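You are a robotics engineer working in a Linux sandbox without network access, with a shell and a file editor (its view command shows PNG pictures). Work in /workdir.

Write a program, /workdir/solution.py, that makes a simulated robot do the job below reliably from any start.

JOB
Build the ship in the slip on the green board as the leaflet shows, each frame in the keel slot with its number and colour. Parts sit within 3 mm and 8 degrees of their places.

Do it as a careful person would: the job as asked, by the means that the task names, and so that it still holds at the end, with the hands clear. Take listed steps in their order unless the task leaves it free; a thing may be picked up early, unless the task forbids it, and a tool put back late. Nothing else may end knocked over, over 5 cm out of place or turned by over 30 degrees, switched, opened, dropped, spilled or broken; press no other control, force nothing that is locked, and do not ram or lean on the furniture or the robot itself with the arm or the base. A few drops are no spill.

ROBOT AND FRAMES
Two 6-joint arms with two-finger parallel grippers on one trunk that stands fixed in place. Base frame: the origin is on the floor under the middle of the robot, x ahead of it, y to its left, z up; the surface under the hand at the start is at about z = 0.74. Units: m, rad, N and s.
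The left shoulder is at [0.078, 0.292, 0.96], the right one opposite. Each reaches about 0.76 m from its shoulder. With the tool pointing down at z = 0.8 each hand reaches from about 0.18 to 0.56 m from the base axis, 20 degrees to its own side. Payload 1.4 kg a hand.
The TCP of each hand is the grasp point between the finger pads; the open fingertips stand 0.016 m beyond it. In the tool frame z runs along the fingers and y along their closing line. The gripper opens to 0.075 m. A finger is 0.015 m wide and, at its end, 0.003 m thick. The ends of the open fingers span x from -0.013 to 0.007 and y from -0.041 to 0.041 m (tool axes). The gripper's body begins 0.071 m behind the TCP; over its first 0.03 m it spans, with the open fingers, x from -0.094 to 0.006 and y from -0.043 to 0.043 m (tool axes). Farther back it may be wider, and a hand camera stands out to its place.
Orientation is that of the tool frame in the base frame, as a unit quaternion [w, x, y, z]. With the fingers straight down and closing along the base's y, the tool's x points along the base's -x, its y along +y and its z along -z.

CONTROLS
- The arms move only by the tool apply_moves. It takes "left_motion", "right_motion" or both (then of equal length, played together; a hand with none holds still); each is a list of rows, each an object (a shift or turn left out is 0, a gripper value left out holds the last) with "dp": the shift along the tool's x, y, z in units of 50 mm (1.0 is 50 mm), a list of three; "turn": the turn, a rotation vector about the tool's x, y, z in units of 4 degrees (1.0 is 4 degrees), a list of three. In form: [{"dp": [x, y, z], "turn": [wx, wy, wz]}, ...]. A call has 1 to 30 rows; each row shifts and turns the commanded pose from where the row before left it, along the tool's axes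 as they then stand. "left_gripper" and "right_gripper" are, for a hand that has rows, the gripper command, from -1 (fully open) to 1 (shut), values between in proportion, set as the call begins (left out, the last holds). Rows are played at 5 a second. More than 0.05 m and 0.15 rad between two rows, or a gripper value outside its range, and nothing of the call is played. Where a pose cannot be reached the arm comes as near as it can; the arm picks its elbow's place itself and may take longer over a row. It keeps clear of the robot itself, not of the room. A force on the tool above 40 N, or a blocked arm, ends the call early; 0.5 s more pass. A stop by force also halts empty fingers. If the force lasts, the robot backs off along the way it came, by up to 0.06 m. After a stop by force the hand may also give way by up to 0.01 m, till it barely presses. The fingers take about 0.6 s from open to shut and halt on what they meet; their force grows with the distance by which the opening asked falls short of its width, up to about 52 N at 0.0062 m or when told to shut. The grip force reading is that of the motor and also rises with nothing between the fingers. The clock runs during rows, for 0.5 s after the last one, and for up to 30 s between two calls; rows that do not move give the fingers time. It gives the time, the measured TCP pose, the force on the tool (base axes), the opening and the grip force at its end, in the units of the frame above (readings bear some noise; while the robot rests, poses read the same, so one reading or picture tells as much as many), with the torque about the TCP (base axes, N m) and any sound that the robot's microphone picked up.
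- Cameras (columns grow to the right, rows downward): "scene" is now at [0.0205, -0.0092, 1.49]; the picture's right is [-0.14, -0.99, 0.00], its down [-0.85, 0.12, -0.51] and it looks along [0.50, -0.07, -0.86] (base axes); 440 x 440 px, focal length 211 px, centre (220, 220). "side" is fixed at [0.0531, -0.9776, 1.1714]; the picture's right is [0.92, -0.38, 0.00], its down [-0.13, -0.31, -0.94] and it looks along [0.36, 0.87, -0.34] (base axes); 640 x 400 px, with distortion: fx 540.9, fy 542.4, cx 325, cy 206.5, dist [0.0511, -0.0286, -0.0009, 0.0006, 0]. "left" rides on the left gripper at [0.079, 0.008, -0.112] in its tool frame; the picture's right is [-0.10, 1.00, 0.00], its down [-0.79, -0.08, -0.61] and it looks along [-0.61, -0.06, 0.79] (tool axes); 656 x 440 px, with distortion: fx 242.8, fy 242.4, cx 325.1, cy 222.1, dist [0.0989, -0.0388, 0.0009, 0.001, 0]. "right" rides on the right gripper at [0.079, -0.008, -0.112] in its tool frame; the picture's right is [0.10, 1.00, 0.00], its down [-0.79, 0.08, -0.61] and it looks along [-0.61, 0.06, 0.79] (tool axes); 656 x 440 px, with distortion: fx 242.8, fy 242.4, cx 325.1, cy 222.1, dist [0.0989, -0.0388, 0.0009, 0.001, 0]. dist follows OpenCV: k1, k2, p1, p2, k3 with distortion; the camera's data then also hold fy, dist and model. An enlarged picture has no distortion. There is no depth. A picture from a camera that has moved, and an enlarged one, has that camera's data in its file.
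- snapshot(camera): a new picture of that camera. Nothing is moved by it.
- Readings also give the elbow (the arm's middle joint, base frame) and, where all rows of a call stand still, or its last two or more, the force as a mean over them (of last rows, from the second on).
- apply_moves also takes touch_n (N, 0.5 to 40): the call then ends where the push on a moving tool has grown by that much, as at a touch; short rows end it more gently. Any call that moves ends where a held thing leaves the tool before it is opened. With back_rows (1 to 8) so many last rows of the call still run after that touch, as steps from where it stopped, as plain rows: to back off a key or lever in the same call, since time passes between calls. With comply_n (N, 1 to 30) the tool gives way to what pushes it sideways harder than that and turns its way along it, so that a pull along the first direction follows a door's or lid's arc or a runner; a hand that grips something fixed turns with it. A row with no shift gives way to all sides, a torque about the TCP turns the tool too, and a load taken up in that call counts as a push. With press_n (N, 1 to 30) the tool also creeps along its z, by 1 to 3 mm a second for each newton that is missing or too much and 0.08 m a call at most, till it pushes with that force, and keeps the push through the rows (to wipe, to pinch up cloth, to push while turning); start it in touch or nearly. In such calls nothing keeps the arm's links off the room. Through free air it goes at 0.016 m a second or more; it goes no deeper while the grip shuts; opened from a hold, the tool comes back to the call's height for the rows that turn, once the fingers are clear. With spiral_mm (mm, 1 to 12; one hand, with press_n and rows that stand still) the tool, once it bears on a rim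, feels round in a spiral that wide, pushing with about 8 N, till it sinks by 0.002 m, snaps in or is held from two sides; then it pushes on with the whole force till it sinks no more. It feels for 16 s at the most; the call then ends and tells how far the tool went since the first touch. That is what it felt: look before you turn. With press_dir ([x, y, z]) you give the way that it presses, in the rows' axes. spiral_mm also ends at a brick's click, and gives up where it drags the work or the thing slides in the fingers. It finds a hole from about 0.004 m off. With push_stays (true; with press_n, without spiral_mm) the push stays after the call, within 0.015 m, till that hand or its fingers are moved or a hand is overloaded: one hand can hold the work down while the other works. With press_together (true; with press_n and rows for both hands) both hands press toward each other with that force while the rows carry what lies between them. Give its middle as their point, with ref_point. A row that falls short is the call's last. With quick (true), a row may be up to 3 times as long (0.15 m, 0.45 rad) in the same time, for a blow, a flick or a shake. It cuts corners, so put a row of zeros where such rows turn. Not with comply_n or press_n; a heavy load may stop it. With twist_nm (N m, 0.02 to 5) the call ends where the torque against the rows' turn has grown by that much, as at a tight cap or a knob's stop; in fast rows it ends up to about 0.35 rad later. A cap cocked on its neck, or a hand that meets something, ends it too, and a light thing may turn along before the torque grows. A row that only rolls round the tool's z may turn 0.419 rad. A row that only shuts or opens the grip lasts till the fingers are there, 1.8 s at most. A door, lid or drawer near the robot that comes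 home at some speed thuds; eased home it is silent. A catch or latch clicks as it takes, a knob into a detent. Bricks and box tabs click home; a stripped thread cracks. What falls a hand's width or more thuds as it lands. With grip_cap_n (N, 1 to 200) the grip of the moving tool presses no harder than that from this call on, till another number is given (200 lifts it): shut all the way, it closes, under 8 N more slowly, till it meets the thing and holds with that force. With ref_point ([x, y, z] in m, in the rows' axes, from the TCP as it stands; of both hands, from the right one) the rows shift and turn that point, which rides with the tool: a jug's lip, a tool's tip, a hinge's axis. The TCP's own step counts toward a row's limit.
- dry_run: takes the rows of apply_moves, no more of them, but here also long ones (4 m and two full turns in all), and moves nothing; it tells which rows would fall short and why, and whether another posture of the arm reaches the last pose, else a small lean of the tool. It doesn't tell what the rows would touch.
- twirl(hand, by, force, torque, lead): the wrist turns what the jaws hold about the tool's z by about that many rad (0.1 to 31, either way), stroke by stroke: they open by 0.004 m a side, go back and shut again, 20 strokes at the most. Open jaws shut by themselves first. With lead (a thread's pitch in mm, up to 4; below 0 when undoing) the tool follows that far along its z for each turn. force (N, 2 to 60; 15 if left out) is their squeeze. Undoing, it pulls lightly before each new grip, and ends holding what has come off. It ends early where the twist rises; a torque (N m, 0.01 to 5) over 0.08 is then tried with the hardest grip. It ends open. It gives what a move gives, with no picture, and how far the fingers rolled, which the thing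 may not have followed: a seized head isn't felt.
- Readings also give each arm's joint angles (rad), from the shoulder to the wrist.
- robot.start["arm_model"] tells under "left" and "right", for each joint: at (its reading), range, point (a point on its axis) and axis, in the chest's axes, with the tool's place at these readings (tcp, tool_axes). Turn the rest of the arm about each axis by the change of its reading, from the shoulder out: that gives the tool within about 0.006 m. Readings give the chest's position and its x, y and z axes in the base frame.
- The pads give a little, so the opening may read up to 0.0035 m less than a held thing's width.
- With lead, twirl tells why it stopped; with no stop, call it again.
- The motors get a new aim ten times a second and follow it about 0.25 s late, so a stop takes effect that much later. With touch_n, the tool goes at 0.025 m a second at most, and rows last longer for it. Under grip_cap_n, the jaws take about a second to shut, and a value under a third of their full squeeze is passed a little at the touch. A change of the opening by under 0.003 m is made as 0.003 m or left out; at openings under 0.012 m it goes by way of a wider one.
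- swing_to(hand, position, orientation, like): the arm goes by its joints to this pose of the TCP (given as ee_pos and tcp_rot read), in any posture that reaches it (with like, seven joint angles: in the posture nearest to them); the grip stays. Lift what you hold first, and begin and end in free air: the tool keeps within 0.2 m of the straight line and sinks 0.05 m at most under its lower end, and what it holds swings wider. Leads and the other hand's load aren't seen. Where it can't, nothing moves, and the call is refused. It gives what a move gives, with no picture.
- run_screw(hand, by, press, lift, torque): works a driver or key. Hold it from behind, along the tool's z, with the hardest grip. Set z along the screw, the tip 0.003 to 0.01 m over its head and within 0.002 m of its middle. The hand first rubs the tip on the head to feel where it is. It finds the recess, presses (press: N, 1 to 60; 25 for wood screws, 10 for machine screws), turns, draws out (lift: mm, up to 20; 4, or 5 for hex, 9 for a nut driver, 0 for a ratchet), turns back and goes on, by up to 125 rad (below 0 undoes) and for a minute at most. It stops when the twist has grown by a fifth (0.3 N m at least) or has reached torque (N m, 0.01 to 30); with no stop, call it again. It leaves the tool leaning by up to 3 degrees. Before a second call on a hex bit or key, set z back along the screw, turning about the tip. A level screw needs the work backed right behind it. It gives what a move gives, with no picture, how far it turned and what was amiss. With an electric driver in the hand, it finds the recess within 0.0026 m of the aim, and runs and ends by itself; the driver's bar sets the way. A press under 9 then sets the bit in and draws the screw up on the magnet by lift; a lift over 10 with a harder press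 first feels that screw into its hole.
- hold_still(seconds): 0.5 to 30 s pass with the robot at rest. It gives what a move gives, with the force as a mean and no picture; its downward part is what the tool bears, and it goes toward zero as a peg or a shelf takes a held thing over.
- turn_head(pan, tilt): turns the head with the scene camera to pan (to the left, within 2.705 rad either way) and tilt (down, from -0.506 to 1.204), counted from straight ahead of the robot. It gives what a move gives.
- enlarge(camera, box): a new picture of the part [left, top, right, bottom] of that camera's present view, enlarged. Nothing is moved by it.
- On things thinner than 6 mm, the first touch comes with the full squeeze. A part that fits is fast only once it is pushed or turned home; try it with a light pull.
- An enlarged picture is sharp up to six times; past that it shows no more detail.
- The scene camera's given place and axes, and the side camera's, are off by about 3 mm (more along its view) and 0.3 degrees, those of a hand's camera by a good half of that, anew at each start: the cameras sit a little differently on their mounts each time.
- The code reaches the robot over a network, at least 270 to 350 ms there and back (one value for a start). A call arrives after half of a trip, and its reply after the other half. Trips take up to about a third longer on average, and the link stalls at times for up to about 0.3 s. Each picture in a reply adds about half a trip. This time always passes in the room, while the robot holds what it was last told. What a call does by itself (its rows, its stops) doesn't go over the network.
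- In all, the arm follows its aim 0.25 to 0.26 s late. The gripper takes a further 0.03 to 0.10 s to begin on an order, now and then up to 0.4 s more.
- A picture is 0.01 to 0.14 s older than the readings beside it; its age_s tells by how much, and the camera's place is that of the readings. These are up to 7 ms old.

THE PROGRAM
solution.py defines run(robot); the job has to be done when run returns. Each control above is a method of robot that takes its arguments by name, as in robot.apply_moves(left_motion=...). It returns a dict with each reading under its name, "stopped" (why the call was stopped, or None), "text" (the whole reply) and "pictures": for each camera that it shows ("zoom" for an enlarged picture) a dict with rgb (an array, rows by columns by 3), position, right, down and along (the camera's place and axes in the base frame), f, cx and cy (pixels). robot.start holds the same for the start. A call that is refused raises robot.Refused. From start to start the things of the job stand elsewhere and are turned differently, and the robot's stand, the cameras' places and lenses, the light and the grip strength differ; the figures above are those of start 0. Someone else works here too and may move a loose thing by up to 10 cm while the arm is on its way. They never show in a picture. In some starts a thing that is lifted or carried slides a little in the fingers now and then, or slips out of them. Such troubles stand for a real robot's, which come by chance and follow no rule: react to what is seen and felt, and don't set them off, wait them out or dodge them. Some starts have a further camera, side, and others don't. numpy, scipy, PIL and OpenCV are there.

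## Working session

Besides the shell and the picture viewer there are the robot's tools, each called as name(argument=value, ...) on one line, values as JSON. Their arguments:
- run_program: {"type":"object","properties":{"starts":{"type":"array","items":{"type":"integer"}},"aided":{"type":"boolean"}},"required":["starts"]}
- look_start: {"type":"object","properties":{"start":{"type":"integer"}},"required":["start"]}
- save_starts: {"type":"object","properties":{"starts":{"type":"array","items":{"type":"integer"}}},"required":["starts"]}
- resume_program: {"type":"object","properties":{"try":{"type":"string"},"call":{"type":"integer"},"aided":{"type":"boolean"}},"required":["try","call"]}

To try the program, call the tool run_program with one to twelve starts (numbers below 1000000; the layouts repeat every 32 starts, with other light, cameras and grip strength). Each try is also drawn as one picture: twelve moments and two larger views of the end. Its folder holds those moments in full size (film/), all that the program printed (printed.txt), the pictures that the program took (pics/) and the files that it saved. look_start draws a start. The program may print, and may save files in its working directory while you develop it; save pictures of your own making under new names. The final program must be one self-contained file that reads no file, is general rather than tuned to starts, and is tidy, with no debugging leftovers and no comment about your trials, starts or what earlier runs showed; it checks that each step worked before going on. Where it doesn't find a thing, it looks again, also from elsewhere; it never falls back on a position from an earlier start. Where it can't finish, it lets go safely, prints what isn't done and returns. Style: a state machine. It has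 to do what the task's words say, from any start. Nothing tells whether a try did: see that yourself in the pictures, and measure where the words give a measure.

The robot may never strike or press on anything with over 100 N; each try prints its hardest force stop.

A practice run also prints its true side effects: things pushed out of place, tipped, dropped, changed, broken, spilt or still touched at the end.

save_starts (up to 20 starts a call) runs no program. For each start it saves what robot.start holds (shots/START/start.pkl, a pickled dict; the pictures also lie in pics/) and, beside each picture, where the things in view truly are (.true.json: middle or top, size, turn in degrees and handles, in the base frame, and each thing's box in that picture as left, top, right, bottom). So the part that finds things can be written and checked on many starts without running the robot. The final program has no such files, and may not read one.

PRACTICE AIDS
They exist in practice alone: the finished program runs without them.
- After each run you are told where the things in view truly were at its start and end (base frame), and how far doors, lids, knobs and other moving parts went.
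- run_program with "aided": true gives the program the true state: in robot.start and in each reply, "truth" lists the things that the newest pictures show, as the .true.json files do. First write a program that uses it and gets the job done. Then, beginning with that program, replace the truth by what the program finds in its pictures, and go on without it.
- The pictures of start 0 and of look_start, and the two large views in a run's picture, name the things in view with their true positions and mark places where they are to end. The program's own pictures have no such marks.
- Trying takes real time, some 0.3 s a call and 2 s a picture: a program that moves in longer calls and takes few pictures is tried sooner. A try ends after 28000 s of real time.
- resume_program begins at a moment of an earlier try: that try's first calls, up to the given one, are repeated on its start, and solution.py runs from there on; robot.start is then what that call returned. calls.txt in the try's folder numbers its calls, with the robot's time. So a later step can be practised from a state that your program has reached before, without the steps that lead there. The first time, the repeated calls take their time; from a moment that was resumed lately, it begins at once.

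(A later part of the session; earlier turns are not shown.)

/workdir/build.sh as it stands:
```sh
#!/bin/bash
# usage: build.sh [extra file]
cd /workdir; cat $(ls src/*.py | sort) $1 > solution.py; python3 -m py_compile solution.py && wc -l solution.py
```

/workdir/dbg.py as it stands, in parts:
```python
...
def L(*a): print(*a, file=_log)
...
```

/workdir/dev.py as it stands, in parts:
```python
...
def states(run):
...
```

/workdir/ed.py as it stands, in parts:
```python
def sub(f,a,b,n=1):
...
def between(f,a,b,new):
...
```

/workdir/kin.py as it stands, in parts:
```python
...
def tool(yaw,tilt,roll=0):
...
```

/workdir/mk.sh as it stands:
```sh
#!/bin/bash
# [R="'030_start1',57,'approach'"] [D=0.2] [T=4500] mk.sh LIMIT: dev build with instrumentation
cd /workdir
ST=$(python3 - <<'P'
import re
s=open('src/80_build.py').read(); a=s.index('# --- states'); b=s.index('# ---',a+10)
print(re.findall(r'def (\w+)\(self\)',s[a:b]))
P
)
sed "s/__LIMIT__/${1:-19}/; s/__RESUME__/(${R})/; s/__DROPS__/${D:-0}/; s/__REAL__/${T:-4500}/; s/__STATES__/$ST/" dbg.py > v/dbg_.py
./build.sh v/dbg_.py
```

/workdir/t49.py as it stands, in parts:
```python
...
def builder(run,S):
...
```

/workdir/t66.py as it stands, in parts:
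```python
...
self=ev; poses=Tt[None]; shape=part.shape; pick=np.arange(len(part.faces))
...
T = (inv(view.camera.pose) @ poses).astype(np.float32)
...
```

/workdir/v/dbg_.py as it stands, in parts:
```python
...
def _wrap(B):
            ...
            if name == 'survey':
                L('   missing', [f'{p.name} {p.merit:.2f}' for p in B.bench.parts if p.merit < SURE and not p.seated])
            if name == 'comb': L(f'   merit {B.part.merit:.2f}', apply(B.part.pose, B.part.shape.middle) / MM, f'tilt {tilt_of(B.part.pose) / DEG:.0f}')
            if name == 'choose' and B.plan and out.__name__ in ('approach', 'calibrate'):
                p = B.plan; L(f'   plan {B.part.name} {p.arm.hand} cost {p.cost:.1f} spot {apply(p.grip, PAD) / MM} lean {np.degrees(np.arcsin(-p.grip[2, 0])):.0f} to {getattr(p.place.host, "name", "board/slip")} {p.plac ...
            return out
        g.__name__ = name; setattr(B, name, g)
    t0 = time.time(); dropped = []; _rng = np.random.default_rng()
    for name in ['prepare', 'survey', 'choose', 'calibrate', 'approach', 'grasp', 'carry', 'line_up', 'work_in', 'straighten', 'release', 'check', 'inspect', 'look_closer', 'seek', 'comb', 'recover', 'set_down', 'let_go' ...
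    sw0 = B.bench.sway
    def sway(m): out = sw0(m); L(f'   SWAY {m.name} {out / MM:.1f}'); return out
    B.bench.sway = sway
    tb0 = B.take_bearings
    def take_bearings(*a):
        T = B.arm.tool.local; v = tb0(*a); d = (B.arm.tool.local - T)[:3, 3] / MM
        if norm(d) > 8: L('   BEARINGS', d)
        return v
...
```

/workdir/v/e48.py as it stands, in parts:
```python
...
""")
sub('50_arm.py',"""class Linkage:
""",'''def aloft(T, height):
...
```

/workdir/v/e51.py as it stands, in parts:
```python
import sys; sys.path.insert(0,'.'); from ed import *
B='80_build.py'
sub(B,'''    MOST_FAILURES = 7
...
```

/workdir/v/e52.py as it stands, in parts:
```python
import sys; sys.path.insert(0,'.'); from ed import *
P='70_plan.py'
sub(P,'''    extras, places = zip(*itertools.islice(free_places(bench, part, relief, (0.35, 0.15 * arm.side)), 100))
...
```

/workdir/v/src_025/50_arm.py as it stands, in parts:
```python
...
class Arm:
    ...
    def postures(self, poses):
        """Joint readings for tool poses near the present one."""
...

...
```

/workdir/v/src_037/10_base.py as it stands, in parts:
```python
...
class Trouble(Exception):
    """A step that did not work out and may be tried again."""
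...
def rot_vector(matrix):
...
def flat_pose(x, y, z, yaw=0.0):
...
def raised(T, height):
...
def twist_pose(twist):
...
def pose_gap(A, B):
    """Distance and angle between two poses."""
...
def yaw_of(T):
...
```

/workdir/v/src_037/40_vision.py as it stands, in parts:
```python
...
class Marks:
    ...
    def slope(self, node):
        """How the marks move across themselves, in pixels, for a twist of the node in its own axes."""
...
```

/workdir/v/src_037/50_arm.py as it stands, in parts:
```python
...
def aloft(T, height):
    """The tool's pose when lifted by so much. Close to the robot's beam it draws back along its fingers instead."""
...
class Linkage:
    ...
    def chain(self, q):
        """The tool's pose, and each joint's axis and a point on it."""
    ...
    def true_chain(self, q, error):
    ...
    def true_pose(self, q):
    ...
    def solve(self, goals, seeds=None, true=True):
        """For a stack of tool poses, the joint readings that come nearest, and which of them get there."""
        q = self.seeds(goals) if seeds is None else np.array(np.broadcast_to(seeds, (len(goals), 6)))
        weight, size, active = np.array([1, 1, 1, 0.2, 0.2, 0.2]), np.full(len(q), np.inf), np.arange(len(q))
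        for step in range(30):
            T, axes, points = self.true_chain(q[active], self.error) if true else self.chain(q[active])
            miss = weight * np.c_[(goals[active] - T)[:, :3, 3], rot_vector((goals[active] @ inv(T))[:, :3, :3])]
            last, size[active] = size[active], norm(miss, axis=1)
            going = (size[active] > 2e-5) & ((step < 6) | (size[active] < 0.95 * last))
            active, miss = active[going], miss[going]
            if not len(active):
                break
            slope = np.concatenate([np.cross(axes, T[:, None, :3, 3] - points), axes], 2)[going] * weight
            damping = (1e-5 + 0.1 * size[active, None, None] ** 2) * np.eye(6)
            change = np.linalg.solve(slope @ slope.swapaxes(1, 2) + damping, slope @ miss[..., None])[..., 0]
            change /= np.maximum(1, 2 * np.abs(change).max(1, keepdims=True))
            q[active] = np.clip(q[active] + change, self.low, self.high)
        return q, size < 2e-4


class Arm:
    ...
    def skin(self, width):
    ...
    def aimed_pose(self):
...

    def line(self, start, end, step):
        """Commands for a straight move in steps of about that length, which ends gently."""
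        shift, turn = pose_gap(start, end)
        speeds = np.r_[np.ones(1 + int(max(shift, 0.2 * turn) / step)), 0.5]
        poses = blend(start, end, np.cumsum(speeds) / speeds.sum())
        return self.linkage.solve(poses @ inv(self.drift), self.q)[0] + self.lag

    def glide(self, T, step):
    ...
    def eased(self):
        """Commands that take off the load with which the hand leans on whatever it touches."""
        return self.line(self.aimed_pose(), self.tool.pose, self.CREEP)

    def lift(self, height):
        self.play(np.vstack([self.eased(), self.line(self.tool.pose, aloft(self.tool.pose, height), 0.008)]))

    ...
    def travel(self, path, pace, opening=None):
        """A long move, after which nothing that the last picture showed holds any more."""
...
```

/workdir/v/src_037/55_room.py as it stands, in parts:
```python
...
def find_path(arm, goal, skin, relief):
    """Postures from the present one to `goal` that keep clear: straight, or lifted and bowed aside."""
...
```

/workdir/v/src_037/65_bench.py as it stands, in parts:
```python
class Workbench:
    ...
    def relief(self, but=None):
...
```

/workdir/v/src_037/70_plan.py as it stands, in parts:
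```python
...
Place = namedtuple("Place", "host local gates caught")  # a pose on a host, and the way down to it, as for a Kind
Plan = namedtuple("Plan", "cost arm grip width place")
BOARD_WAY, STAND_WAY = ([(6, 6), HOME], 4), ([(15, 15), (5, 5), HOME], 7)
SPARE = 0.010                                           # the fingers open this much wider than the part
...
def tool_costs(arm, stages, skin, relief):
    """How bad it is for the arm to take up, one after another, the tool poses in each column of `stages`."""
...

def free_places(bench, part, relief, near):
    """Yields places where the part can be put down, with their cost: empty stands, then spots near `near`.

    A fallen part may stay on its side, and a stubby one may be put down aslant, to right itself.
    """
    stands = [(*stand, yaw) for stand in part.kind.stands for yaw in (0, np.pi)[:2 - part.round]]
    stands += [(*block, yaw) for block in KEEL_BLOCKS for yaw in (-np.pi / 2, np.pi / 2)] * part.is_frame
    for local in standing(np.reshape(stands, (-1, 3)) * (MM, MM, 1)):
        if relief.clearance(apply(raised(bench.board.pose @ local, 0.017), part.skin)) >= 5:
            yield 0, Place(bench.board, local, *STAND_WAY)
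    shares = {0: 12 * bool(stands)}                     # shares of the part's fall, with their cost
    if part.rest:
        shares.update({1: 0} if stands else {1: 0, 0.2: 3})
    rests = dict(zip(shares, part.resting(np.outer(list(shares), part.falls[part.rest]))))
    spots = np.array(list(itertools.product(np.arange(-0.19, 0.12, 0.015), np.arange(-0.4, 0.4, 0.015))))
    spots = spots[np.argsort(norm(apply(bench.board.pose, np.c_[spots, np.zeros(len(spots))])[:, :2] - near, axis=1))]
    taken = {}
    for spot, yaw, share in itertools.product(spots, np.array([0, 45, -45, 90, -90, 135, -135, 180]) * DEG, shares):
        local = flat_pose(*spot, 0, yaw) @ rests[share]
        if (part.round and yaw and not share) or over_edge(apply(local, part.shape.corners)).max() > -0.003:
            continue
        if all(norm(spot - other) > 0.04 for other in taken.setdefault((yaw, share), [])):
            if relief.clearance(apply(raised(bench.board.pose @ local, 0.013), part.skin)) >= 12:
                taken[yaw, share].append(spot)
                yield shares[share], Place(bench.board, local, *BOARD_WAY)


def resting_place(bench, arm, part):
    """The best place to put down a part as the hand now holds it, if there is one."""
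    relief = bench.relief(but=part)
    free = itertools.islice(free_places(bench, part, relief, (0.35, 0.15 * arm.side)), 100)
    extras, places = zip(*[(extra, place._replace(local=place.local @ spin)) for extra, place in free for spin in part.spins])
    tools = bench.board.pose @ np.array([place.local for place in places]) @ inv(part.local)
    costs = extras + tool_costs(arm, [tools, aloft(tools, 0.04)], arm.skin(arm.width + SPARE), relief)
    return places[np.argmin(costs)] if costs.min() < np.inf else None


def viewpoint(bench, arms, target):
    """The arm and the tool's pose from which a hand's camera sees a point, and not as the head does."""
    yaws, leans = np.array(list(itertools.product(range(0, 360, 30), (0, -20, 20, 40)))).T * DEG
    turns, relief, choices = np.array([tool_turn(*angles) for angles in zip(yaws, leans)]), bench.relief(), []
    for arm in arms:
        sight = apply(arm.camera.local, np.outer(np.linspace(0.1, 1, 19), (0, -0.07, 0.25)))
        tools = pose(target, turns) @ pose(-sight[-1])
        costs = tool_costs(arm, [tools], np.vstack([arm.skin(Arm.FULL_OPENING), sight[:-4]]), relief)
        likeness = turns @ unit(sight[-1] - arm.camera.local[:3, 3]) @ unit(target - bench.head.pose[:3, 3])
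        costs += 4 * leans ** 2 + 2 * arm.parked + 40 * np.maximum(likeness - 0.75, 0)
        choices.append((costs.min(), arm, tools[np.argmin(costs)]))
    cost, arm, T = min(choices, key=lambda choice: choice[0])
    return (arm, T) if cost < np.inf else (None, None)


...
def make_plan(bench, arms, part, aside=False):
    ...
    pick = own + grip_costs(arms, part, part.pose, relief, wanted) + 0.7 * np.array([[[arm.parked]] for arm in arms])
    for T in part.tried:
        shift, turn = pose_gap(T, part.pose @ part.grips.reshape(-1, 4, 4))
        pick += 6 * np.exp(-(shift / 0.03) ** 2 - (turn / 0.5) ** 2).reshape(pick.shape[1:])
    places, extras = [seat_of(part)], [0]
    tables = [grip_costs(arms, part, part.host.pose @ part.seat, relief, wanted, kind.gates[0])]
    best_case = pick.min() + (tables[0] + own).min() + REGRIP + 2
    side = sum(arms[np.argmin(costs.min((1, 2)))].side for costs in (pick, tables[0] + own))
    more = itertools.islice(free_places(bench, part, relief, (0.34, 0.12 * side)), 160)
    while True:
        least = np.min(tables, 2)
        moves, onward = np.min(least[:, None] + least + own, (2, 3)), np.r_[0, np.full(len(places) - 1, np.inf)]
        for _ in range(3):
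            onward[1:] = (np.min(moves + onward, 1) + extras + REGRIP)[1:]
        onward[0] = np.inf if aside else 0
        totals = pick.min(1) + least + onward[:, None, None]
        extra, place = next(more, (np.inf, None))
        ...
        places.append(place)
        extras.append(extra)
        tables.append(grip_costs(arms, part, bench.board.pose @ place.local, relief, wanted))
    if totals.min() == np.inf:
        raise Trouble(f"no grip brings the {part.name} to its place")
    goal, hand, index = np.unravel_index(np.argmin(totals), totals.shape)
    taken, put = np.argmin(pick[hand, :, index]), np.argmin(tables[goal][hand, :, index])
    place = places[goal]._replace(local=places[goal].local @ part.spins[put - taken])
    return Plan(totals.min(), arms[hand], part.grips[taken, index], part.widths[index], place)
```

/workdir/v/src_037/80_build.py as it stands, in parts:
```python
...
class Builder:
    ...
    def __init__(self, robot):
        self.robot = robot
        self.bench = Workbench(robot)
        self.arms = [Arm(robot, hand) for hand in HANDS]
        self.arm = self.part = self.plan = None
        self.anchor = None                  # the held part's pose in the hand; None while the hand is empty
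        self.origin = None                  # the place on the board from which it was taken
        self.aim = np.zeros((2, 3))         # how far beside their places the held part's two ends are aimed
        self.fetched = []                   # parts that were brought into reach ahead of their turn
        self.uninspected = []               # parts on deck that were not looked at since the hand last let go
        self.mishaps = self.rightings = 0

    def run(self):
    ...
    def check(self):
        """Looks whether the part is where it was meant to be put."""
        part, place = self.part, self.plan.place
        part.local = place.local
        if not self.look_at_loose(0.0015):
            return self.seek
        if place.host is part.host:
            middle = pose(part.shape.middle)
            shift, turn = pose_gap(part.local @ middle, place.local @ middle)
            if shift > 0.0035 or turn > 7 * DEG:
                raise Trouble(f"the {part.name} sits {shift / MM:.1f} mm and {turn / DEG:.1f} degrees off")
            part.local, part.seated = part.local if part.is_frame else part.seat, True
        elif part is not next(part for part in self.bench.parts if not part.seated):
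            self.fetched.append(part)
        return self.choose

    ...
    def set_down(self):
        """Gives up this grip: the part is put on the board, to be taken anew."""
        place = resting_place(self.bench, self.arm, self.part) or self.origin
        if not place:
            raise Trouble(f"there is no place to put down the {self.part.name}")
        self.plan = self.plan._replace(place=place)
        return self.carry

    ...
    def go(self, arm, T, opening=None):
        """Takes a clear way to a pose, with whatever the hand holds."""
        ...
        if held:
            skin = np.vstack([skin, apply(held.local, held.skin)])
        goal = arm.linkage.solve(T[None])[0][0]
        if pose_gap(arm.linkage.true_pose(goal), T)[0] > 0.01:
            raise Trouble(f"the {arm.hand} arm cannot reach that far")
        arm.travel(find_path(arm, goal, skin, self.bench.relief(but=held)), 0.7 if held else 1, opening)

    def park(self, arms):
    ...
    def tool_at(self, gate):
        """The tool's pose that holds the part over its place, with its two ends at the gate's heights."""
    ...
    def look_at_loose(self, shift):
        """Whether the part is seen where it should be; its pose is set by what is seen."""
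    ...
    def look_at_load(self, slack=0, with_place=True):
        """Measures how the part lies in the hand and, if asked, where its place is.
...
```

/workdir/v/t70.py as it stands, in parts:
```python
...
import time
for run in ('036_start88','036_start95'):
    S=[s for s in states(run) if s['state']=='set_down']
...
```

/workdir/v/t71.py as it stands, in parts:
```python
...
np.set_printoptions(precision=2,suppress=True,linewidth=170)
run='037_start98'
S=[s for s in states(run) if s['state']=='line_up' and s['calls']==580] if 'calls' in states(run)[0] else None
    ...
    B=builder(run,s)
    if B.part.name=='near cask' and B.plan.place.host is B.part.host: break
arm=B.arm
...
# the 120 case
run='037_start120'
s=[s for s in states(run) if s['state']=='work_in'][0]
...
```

View /workdir/v/m98.png

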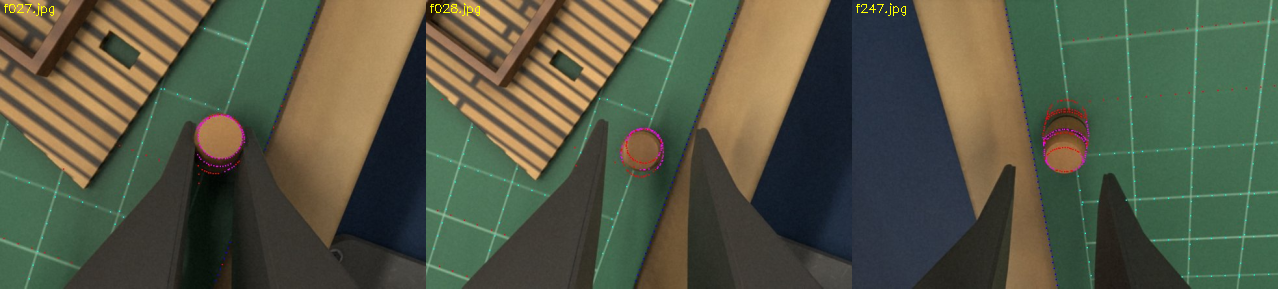

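```bash
cd /workdir && cat > v/e53.py <<'EOF'
import sys; sys.path.insert(0,'.'); from ed import *
A,P,B='50_arm.py','70_plan.py','80_build.py'
sub(A,'''            change = np.linalg.solve(slope @ slope.swapaxes(1, 2) + damping, slope @ miss[..., None])[..., 0]
''','''            for _ in range(2):              # the second time without the joints that run into their stops
                change = np.linalg.solve(slope @ slope.swapaxes(1, 2) + damping, slope @ miss[..., None])[..., 0]
                slope *= np.where(change < 0, q[active] > self.low, q[active] < self.high)[..., None]
''')
sub(A,'''    def line(self, start, end, step):
        """Commands for a straight move in steps of about that length, which ends gently."""
''','''    def postures(self, poses, seeds=None, tolerance=0.008):
        """The joint readings for poses of the tool, which have to be within reach."""
        q = self.linkage.solve(poses, seeds)[0]
        shift, turn = pose_gap(self.linkage.true_pose(q), poses)
        if np.maximum(shift, 0.1 * turn).max() > tolerance:
            raise Trouble(f"the {self.hand} arm cannot reach that far")
        return q

    def line(self, start, end, step, tolerance=0.008):
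        """Commands for a straight move in steps of about that length, which ends gently."""
''')
sub(A,"        return self.linkage.solve(poses @ inv(self.drift), self.q)[0] + self.lag\n",
      "        return self.postures(poses @ inv(self.drift), self.q, tolerance) + self.lag\n")
sub(A,"        return self.line(self.aimed_pose(), self.tool.pose, self.CREEP)\n",
      "        return self.line(self.aimed_pose(), self.tool.pose, self.CREEP, np.inf)\n")
sub(A,"aloft(self.tool.pose, height), 0.008)]))","aloft(self.tool.pose, height), 0.008, np.inf)]))")
sub(B,'''        goal = arm.linkage.solve(T[None])[0][0]
        if pose_gap(arm.linkage.true_pose(goal), T)[0] > 0.01:
            raise Trouble(f"the {arm.hand} arm cannot reach that far")
        arm.travel(find_path(arm, goal, skin, self.bench.relief(but=held)), 0.7 if held else 1, opening)
''','''        path = find_path(arm, arm.postures(T[None])[0], skin, self.bench.relief(but=held))
        arm.travel(path, 0.7 if held else 1, opening)
''')
sub(B,'''        self.aim = np.zeros((2, 3))
        self.go(self.arm, raised(self.tool_at(self.plan.place.gates[0]), 0.012))
        self.look_at_load(slack=1)
        return self.line_up
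''','''        place, self.aim = self.plan.place, np.zeros((2, 3))
        self.go(self.arm, raised(self.tool_at(place.gates[0]), 0.012))
        self.look_at_load(slack=1)
        if place.host is self.bench.board and place is not self.origin:
            if putting_costs(self.bench, self.arm, self.part, [place])[0] == np.inf:
                raise Trouble(f"the hand has no room to put down the {self.part.name}")
        return self.line_up
''')
sub(B,'''        part.local = place.local
        if not self.look_at_loose(0.0015):
            return self.seek
''','''        part.local = place.local
        if place.host is self.bench.board and not part.rest:                # put down aslant, it rights itself
            part.local = flat_pose(*place.local[:2, 3], 0, yaw_of(place.local))
        if not self.look_at_loose(0.0015):
            return self.seek
''')
sub(B,"        elif part is not next(part for part in self.bench.parts if not part.seated):",
      "        elif place is not self.origin and part is not next(part for part in self.bench.parts if not part.seated):")
sub(B,"resting_place(self.bench, self.arm, self.part) or","resting_place(self.bench, self.arm, self.part, self.plan.rest) or")
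sub(P,'"cost arm grip width place")','"cost arm grip width rest place")')
sub(P,"part.widths[index], place)","part.widths[index], part.rest, place)")
sub(P,"def free_places(bench, part, relief, near):","def free_places(bench, part, rest, relief, near):")
sub(P,"    A fallen part may stay on its side, and a stubby","    A part that had fallen into this rest may stay so, and a stubby")
sub(P,"    if part.rest:\n        shares","    if rest:\n        shares")
sub(P,"part.falls[part.rest]","part.falls[rest]")
sub(P,"free_places(bench, part, relief, (0.34,","free_places(bench, part, part.rest, relief, (0.34,")
between(P,"def resting_place(","def viewpoint(",'''def putting_costs(bench, arm, part, places):
    """How bad it is to put a part down at each of these places on the board, as the hand now holds it."""
    tools = raised(bench.board.pose @ np.array([place.local for place in places]) @ inv(part.local), 0.003)
    return tool_costs(arm, [tools, aloft(tools, 0.04)], arm.skin(arm.width + SPARE), bench.relief(but=part))


def resting_place(bench, arm, part, rest):
    """The best place to put down the held part, upright if it can be; None if there is none."""
    free = itertools.islice(free_places(bench, part, rest, bench.relief(but=part), (0.35, 0.15 * arm.side)), 100)
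    extras, places = zip(*[(extra + 15 * (1 - place.local[2, 2]), place._replace(local=place.local @ spin))
                           for extra, place in free for spin in part.spins])
    costs = extras + putting_costs(bench, arm, part, places)
    return places[np.argmin(costs)] if costs.min() < np.inf else None


''')
EOF
python3 v/e53.py; grep -n "plan" dbg.py | cut -c1-220; grep -n "def between" -A8 ed.py; grep -n "def resting_place\|def viewpoint" src/70_plan.py; cat t33.py | head -40
```

```text
43:    N = _nodes(B); key = {id(n): k for k, n in N.items()}; K = lambda n: key.get(id(n)); p = B.plan
48:                plan=p and (p.cost, p.arm.hand, p.grip, p.width, (K(p.place.host), *p.place[1:])))
59:    if S['plan']: c, h, g, w, pl = S['plan']; B.plan = Plan(c, A[h], g, w, Place(N[pl[0]], *pl[1:]))
94:            if name == 'carry' and DROPS and B.plan.place.host is B.part.host and B.part.name not in dropped and _rng.random() < DROPS:
105:            if name == 'choose' and B.plan and out.__name__ in ('approach', 'calibrate'):
106:                p = B.plan; L(f'   plan {B.part.name} {p.arm.hand} cost {p.cost:.1f} spot {apply(p.grip, PAD) / MM} lean {np.degrees(np.arcsin(-p.grip[2, 0])):.0f} to {getattr(p.place.host, "name", "board/slip")} {p.
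129:        g = off0(); pl = B.plan.place; t = pose_twist(inv(pl.host.pose @ pl.local) @ B.part.pose); G = g / MM; long = np.ptp(B.part.kind.ends)
5:def between(f,a,b,new):
6-    s=open('/workdir/src/'+f).read(); i=s.index(a); j=s.index(b,i) if b else len(s)
7-    open('/workdir/src/'+f,'w').write(s[:i]+new+s[j:])
96:def resting_place(bench, arm, part, rest):
105:def viewpoint(bench, arms, target):
from dev import *
class R: pass
def world(k):
    W=Workbench(None); B,P=pickle.load(open(f'v/surv{k}.pkl','rb')); W.board.local=B
    for p in W.parts:
        T,p.merit=P[p.name]
        if p.kind is CASK and T[0,2]>.5: T=T@turned_about(p.shape.middle,(np.pi,0,0))
        p.put(T,W.board)
    r=R(); r.start=pickle.load(open(f'shots/{k}/start.pkl','rb')); return W,[Arm(r,h) for h in HANDS]
def desc(pl):
    lean=np.degrees(np.arcsin(-pl.grip[2,0])); return f"{pl.arm.hand[0].upper()}{pl.cost:.0f}/{lean:.0f}"
if __name__=='__main__':
  for k in map(int,sys.argv[1:]):
    W,arms=world(k); out=[]; t0=time.time(); fetched=[]
    while True:
        p=hemmed_in(W,arms,fetched)
        if not p or p in fetched: break
        try:
            pl=make_plan(W,arms,p,True); p.put(pl.place.host.pose@pl.place.local,pl.place.host); out.append(f'[early {p.name} {desc(pl)} to {p.pose[:3,3]} {p.pose[:3,2]}]')
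        except Trouble: out.append(f'[early {p.name} FAIL]')
        fetched.append(p)
    out.append(f'{time.time()-t0:.0f}s')
    for p in W.parts:
        s=p.name.replace('frame ','f')+':'
        try:
            if not p.found: raise Trouble
            for n in range(3):
                pl=make_plan(W,arms,p); s+=desc(pl)
                p.put(pl.place.host.pose@pl.place.local,pl.place.host)
                if pl.place.host is p.host: break
                s+='>' if pl.place.gates is BOARD_WAY[0] else '>>'
        except Trouble as e: s+='FAIL'; p.put(p.host.pose@p.seat,p.host)
        p.merit=2; p.seated=True; out.append(s)
    print(k,f'{time.time()-t0:.0f}s',' '.join(out),flush=True)
```

```bash
cd /workdir && sed -i 's/(K(p.place.host), \*p.place\[1:\])))/(K(p.place.host), *p.place[1:]), p.rest))/; s/c, h, g, w, pl = S\[.plan.\]; B.plan = Plan(c, A\[h\], g, w, Place/c, h, g, w, pl, *rs = S["plan"]; B.plan = Plan(c, A[h], g, w, (rs or [1])[0], Place/' dbg.py && sed -n '48p;59p' dbg.py && cat > v/t72.py <<'EOF'
import sys; sys.path.insert(0,'.')
from t49 import *
import time
np.set_printoptions(precision=2,suppress=True,linewidth=170)
run='037_start98'
for s in [s for s in states(run) if s['state']=='line_up']:
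    B=builder(run,s)
    if B.part.name=='near cask' and B.plan.place.host is B.part.host: break
arm=B.arm; L=arm.linkage
T=B.tool_at(B.plan.place.gates[0])
q,ok=L.solve(T[None],arm.q); print(q,ok,pose_gap(L.true_pose(q[0]),T))
# random postures near the limits, with small unreachable steps
rng=np.random.default_rng(0); N=4000
Q=np.c_[rng.uniform(-1,1,N),rng.uniform(0,1.4,N),rng.uniform(.4,.7,N),rng.uniform(1.2,1.54,N),rng.uniform(1,2.1,N),rng.uniform(-2.06,2.06,N)]
P=L.true_pose(Q); G=P@twist_pose(rng.normal(0,1,(N,6))*([.02]*3+[.08]*3))
def miss(A,B): s,t=pose_gap(A,B); return np.hypot(s,.2*t)
q,ok=L.solve(G,Q); m0,m1=miss(P,G),miss(L.true_pose(q),G)
print('reached',ok.mean(),'worse',(m1>m0).mean(),'max',np.sort(m1-m0)[-5:]*1000)
run='037_start120'
s=[s for s in states(run) if s['state']=='line_up'][0]; B=builder(run,s)
print(putting_costs(B.bench,B.arm,B.part,[B.plan.place]))
for run in ('037_start120','036_start88'):
  for s in [s for s in states(run) if s['state']=='set_down'][:3]:
    B=builder(run,s); t=time.time()
    p=resting_place(B.bench,B.arm,B.part,int(B.part.stubby)); print(B.part.name,p and (p.local[:3,3]*1000,p.local[2,2]),time.time()-t)
EOF
python3 v/t72.py
```

```text
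                plan=p and (p.cost, p.arm.hand, p.grip, p.width, (K(p.place.host), *p.place[1:]), p.rest))
    if S['plan']: c, h, g, w, pl, *rs = S["plan"]; B.plan = Plan(c, A[h], g, w, (rs or [1])[0], Place(N[pl[0]], *pl[1:]))
[[ 0.51  1.2   0.4   1.54  1.6  -0.03]] [False] (np.float64(0.028550488997276937), np.float64(0.00304146523180934))
reached 0.5445 worse 0.0205 max [20.57 21.41 24.46 27.71 28.47]
[inf]
near cask (array([-62.93, 192.07,   7.23]), np.float64(1.1102230246251565e-16)) 0.5704019069671631
frame 5 (array([ 40., 308.,   0.]), np.float64(1.0)) 0.407696008682251
near cask (array([ -72.19, -112.81,    1.76]), np.float64(0.9510565162951535)) 0.7005429267883301
near cask (array([ -72.19, -112.81,    1.76]), np.float64(0.9510565162951535)) 0.6457030773162842
```

```bash
cd /workdir && cat > v/e54.py <<'EOF'
import sys; sys.path.insert(0,'.'); from ed import *
A='50_arm.py'
between(A,"        weight, size, active = np.array([1, 1, 1, 0.2","            active, miss = active[going]",'''        best, least, active = q.copy(), np.full(len(q), np.inf), np.arange(len(q))
        weight = np.array([1, 1, 1, 0.2, 0.2, 0.2])
        for step in range(30):
            T, axes, points = self.true_chain(q[active], self.error) if true else self.chain(q[active])
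            miss = weight * np.c_[(goals[active] - T)[:, :3, 3], rot_vector((goals[active] @ inv(T))[:, :3, :3])]
            size = norm(miss, axis=1)
            going, better = (size > 2e-5) & ((step < 6) | (size < 0.95 * least[active])), size < least[active]
            best[active[better]], least[active[better]] = q[active[better]], size[better]
''')
sub(A,"0.1 * size[active, None, None] ** 2","0.1 * size[going, None, None] ** 2")
sub(A,"for _ in range(2):              # the second time without the joints that run into their stops","for _ in range(3):              # each time without the joints that ran into their stops")
sub(A,"        return q, size < 2e-4","        return best, least < 2e-4")
EOF
python3 v/e54.py; ./mk.sh 19; python3 v/t72.py; (timeout 500 python3 t33.py 0 2 7 16 > v/p1.txt &) ; timeout 500 python3 t33.py 23 24 25 6; cat v/p1.txt
```

```text
2376 solution.py
[[ 0.51  1.16  0.47  1.41  1.59 -0.02]] [False] (np.float64(0.00797698062018861), np.float64(0.10110915296716338))
reached 0.5445 worse 0.0 max [0. 0. 0. 0. 0.]
[inf]
near cask (array([-62.93, 192.07,   7.23]), np.float64(1.1102230246251565e-16)) 0.5469143390655518
frame 5 (array([ 40., 308.,   0.]), np.float64(1.0)) 0.42275404930114746
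near cask (array([ -72.19, -112.81,    1.76]), np.float64(0.9510565162951535)) 0.7517430782318115
near cask (array([ -72.19, -112.81,    1.76]), np.float64(0.9510565162951535)) 0.8501403331756592
23 11s 4s keel:L2/21 f1:L2/28 f2:L2/28 f3:L2/28 f4:L2/28 f5:L2/28 f6:L2/28 f7:L2/28 f8:L2/35 f9:L3/42 aft deck:R5/28 fore deck:R2/14 deckhouse:L2/14 grating:R8/-21 far cask:L4/21 near cask:R5/21 capstan:R16/64 aft mast:R3/35 fore mast:R2/28
24 177s [early near cask L64/-60 to [ 0.34 -0.05  0.75] [0. 1. 0.]] 89s keel:R1/7 f1:L4/21 f2:L2/28 f3:L3/14 f4:L2/28 f5:L4/21 f6:L2/28 f7:L6/28 f8:L2/35 f9:L4/42 aft deck:R2/14 fore deck:R2/7 deckhouse:R10/28 grating:R4/7 far cask:L5/28 near cask:R56/60>R22/-47 capstan:R7/-7 aft mast:R2/21 fore mast:R1/14
25 49s 3s keel:L2/21 f1:L2/28 f2:L2/28 f3:L2/21 f4:L2/28 f5:L2/28 f6:L2/28 f7:L2/28 f8:L2/35 f9:L3/42 aft deck:R5/21 fore deck:R2/14 deckhouse:R10/42 grating:R7/21 far cask:L4/21 near cask:L3/14 capstan:R39/56>R14/58 aft mast:R3/35 fore mast:R2/28
6 21s [early near cask R25/21 to [ 0.31 -0.27  0.74] [0. 0. 1.]] 16s keel:R2/14 f1:L2/28 f2:L2/28 f3:L2/28 f4:L2/28 f5:L2/28 f6:L2/35 f7:L4/35 f8:L3/42 f9:L5/49 aft deck:R11/35 fore deck:R2/7 deckhouse:L3/21 grating:R4/7 far cask:L6/35 near cask:R4/14 capstan:R3/-0 aft mast:R3/28 fore mast:R2/21
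0 8s 2s keel:R1/7 f1:L2/28 f2:L2/28 f3:L2/28 f4:L2/35 f5:L3/35 f6:L3/42 f7:L8/49 f8:L10/56 f9:R4/49 aft deck:R15/42 fore deck:R2/7 deckhouse:R3/21 grating:R7/21 far cask:R5/21 near cask:L5/28 capstan:R3/-0 aft mast:R2/28 fore mast:R2/21
2 87s [early far cask R19/35 to [ 0.35 -0.2   0.74] [0. 0. 1.]] [early near cask R37/-53 to [ 0.33 -0.34  0.75] [-0.    0.31  0.95]] 78s keel:R2/21 f1:L2/35 f2:L2/28 f3:L2/35 f4:L2/35 f5:L3/42 f6:L4/49 f7:L8/49 f8:L14/28>>R4/42 f9:R9/56 aft deck:R8/28 fore deck:R3/14 deckhouse:L6/35 grating:R4/-7 far cask:R5/28 near cask:R4/21 capstan:R4/-0 aft mast:R3/35 fore mast:R2/28
7 15s [early capstan R22/-28 to [ 0.3  -0.2   0.74] [0. 0. 1.]] 6s keel:R3/7 f1:L4/7 f2:L2/28 f3:L4/7 f4:L2/28 f5:L8/14 f6:L2/28 f7:L14/7>>L3/28 f8:L6/42 f9:R3/35 aft deck:R2/7 fore deck:R2/7 deckhouse:R4/-0 grating:R7/-28 far cask:R4/7 near cask:L4/14 capstan:R6/28 aft mast:R1/14 fore mast:R1/7
16 19s 3s keel:L3/7 f1:L4/7 f2:L2/28 f3:L4/7 f4:L2/28 f5:L4/7 f6:L2/28 f7:L5/7 f8:L2/28 f9:L2/28 aft deck:R2/14 fore deck:R2/7 deckhouse:R22/-28>R3/21 grating:R21/-21>R4/7 far cask:R3/14 near cask:L4/21 capstan:R3/-0 aft mast:R2/21 fore mast:R1/14
```

```bash
cd /workdir && cp -r src v/src_038 && T=7000 ./mk.sh 19
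```

```text
2376 solution.py
```

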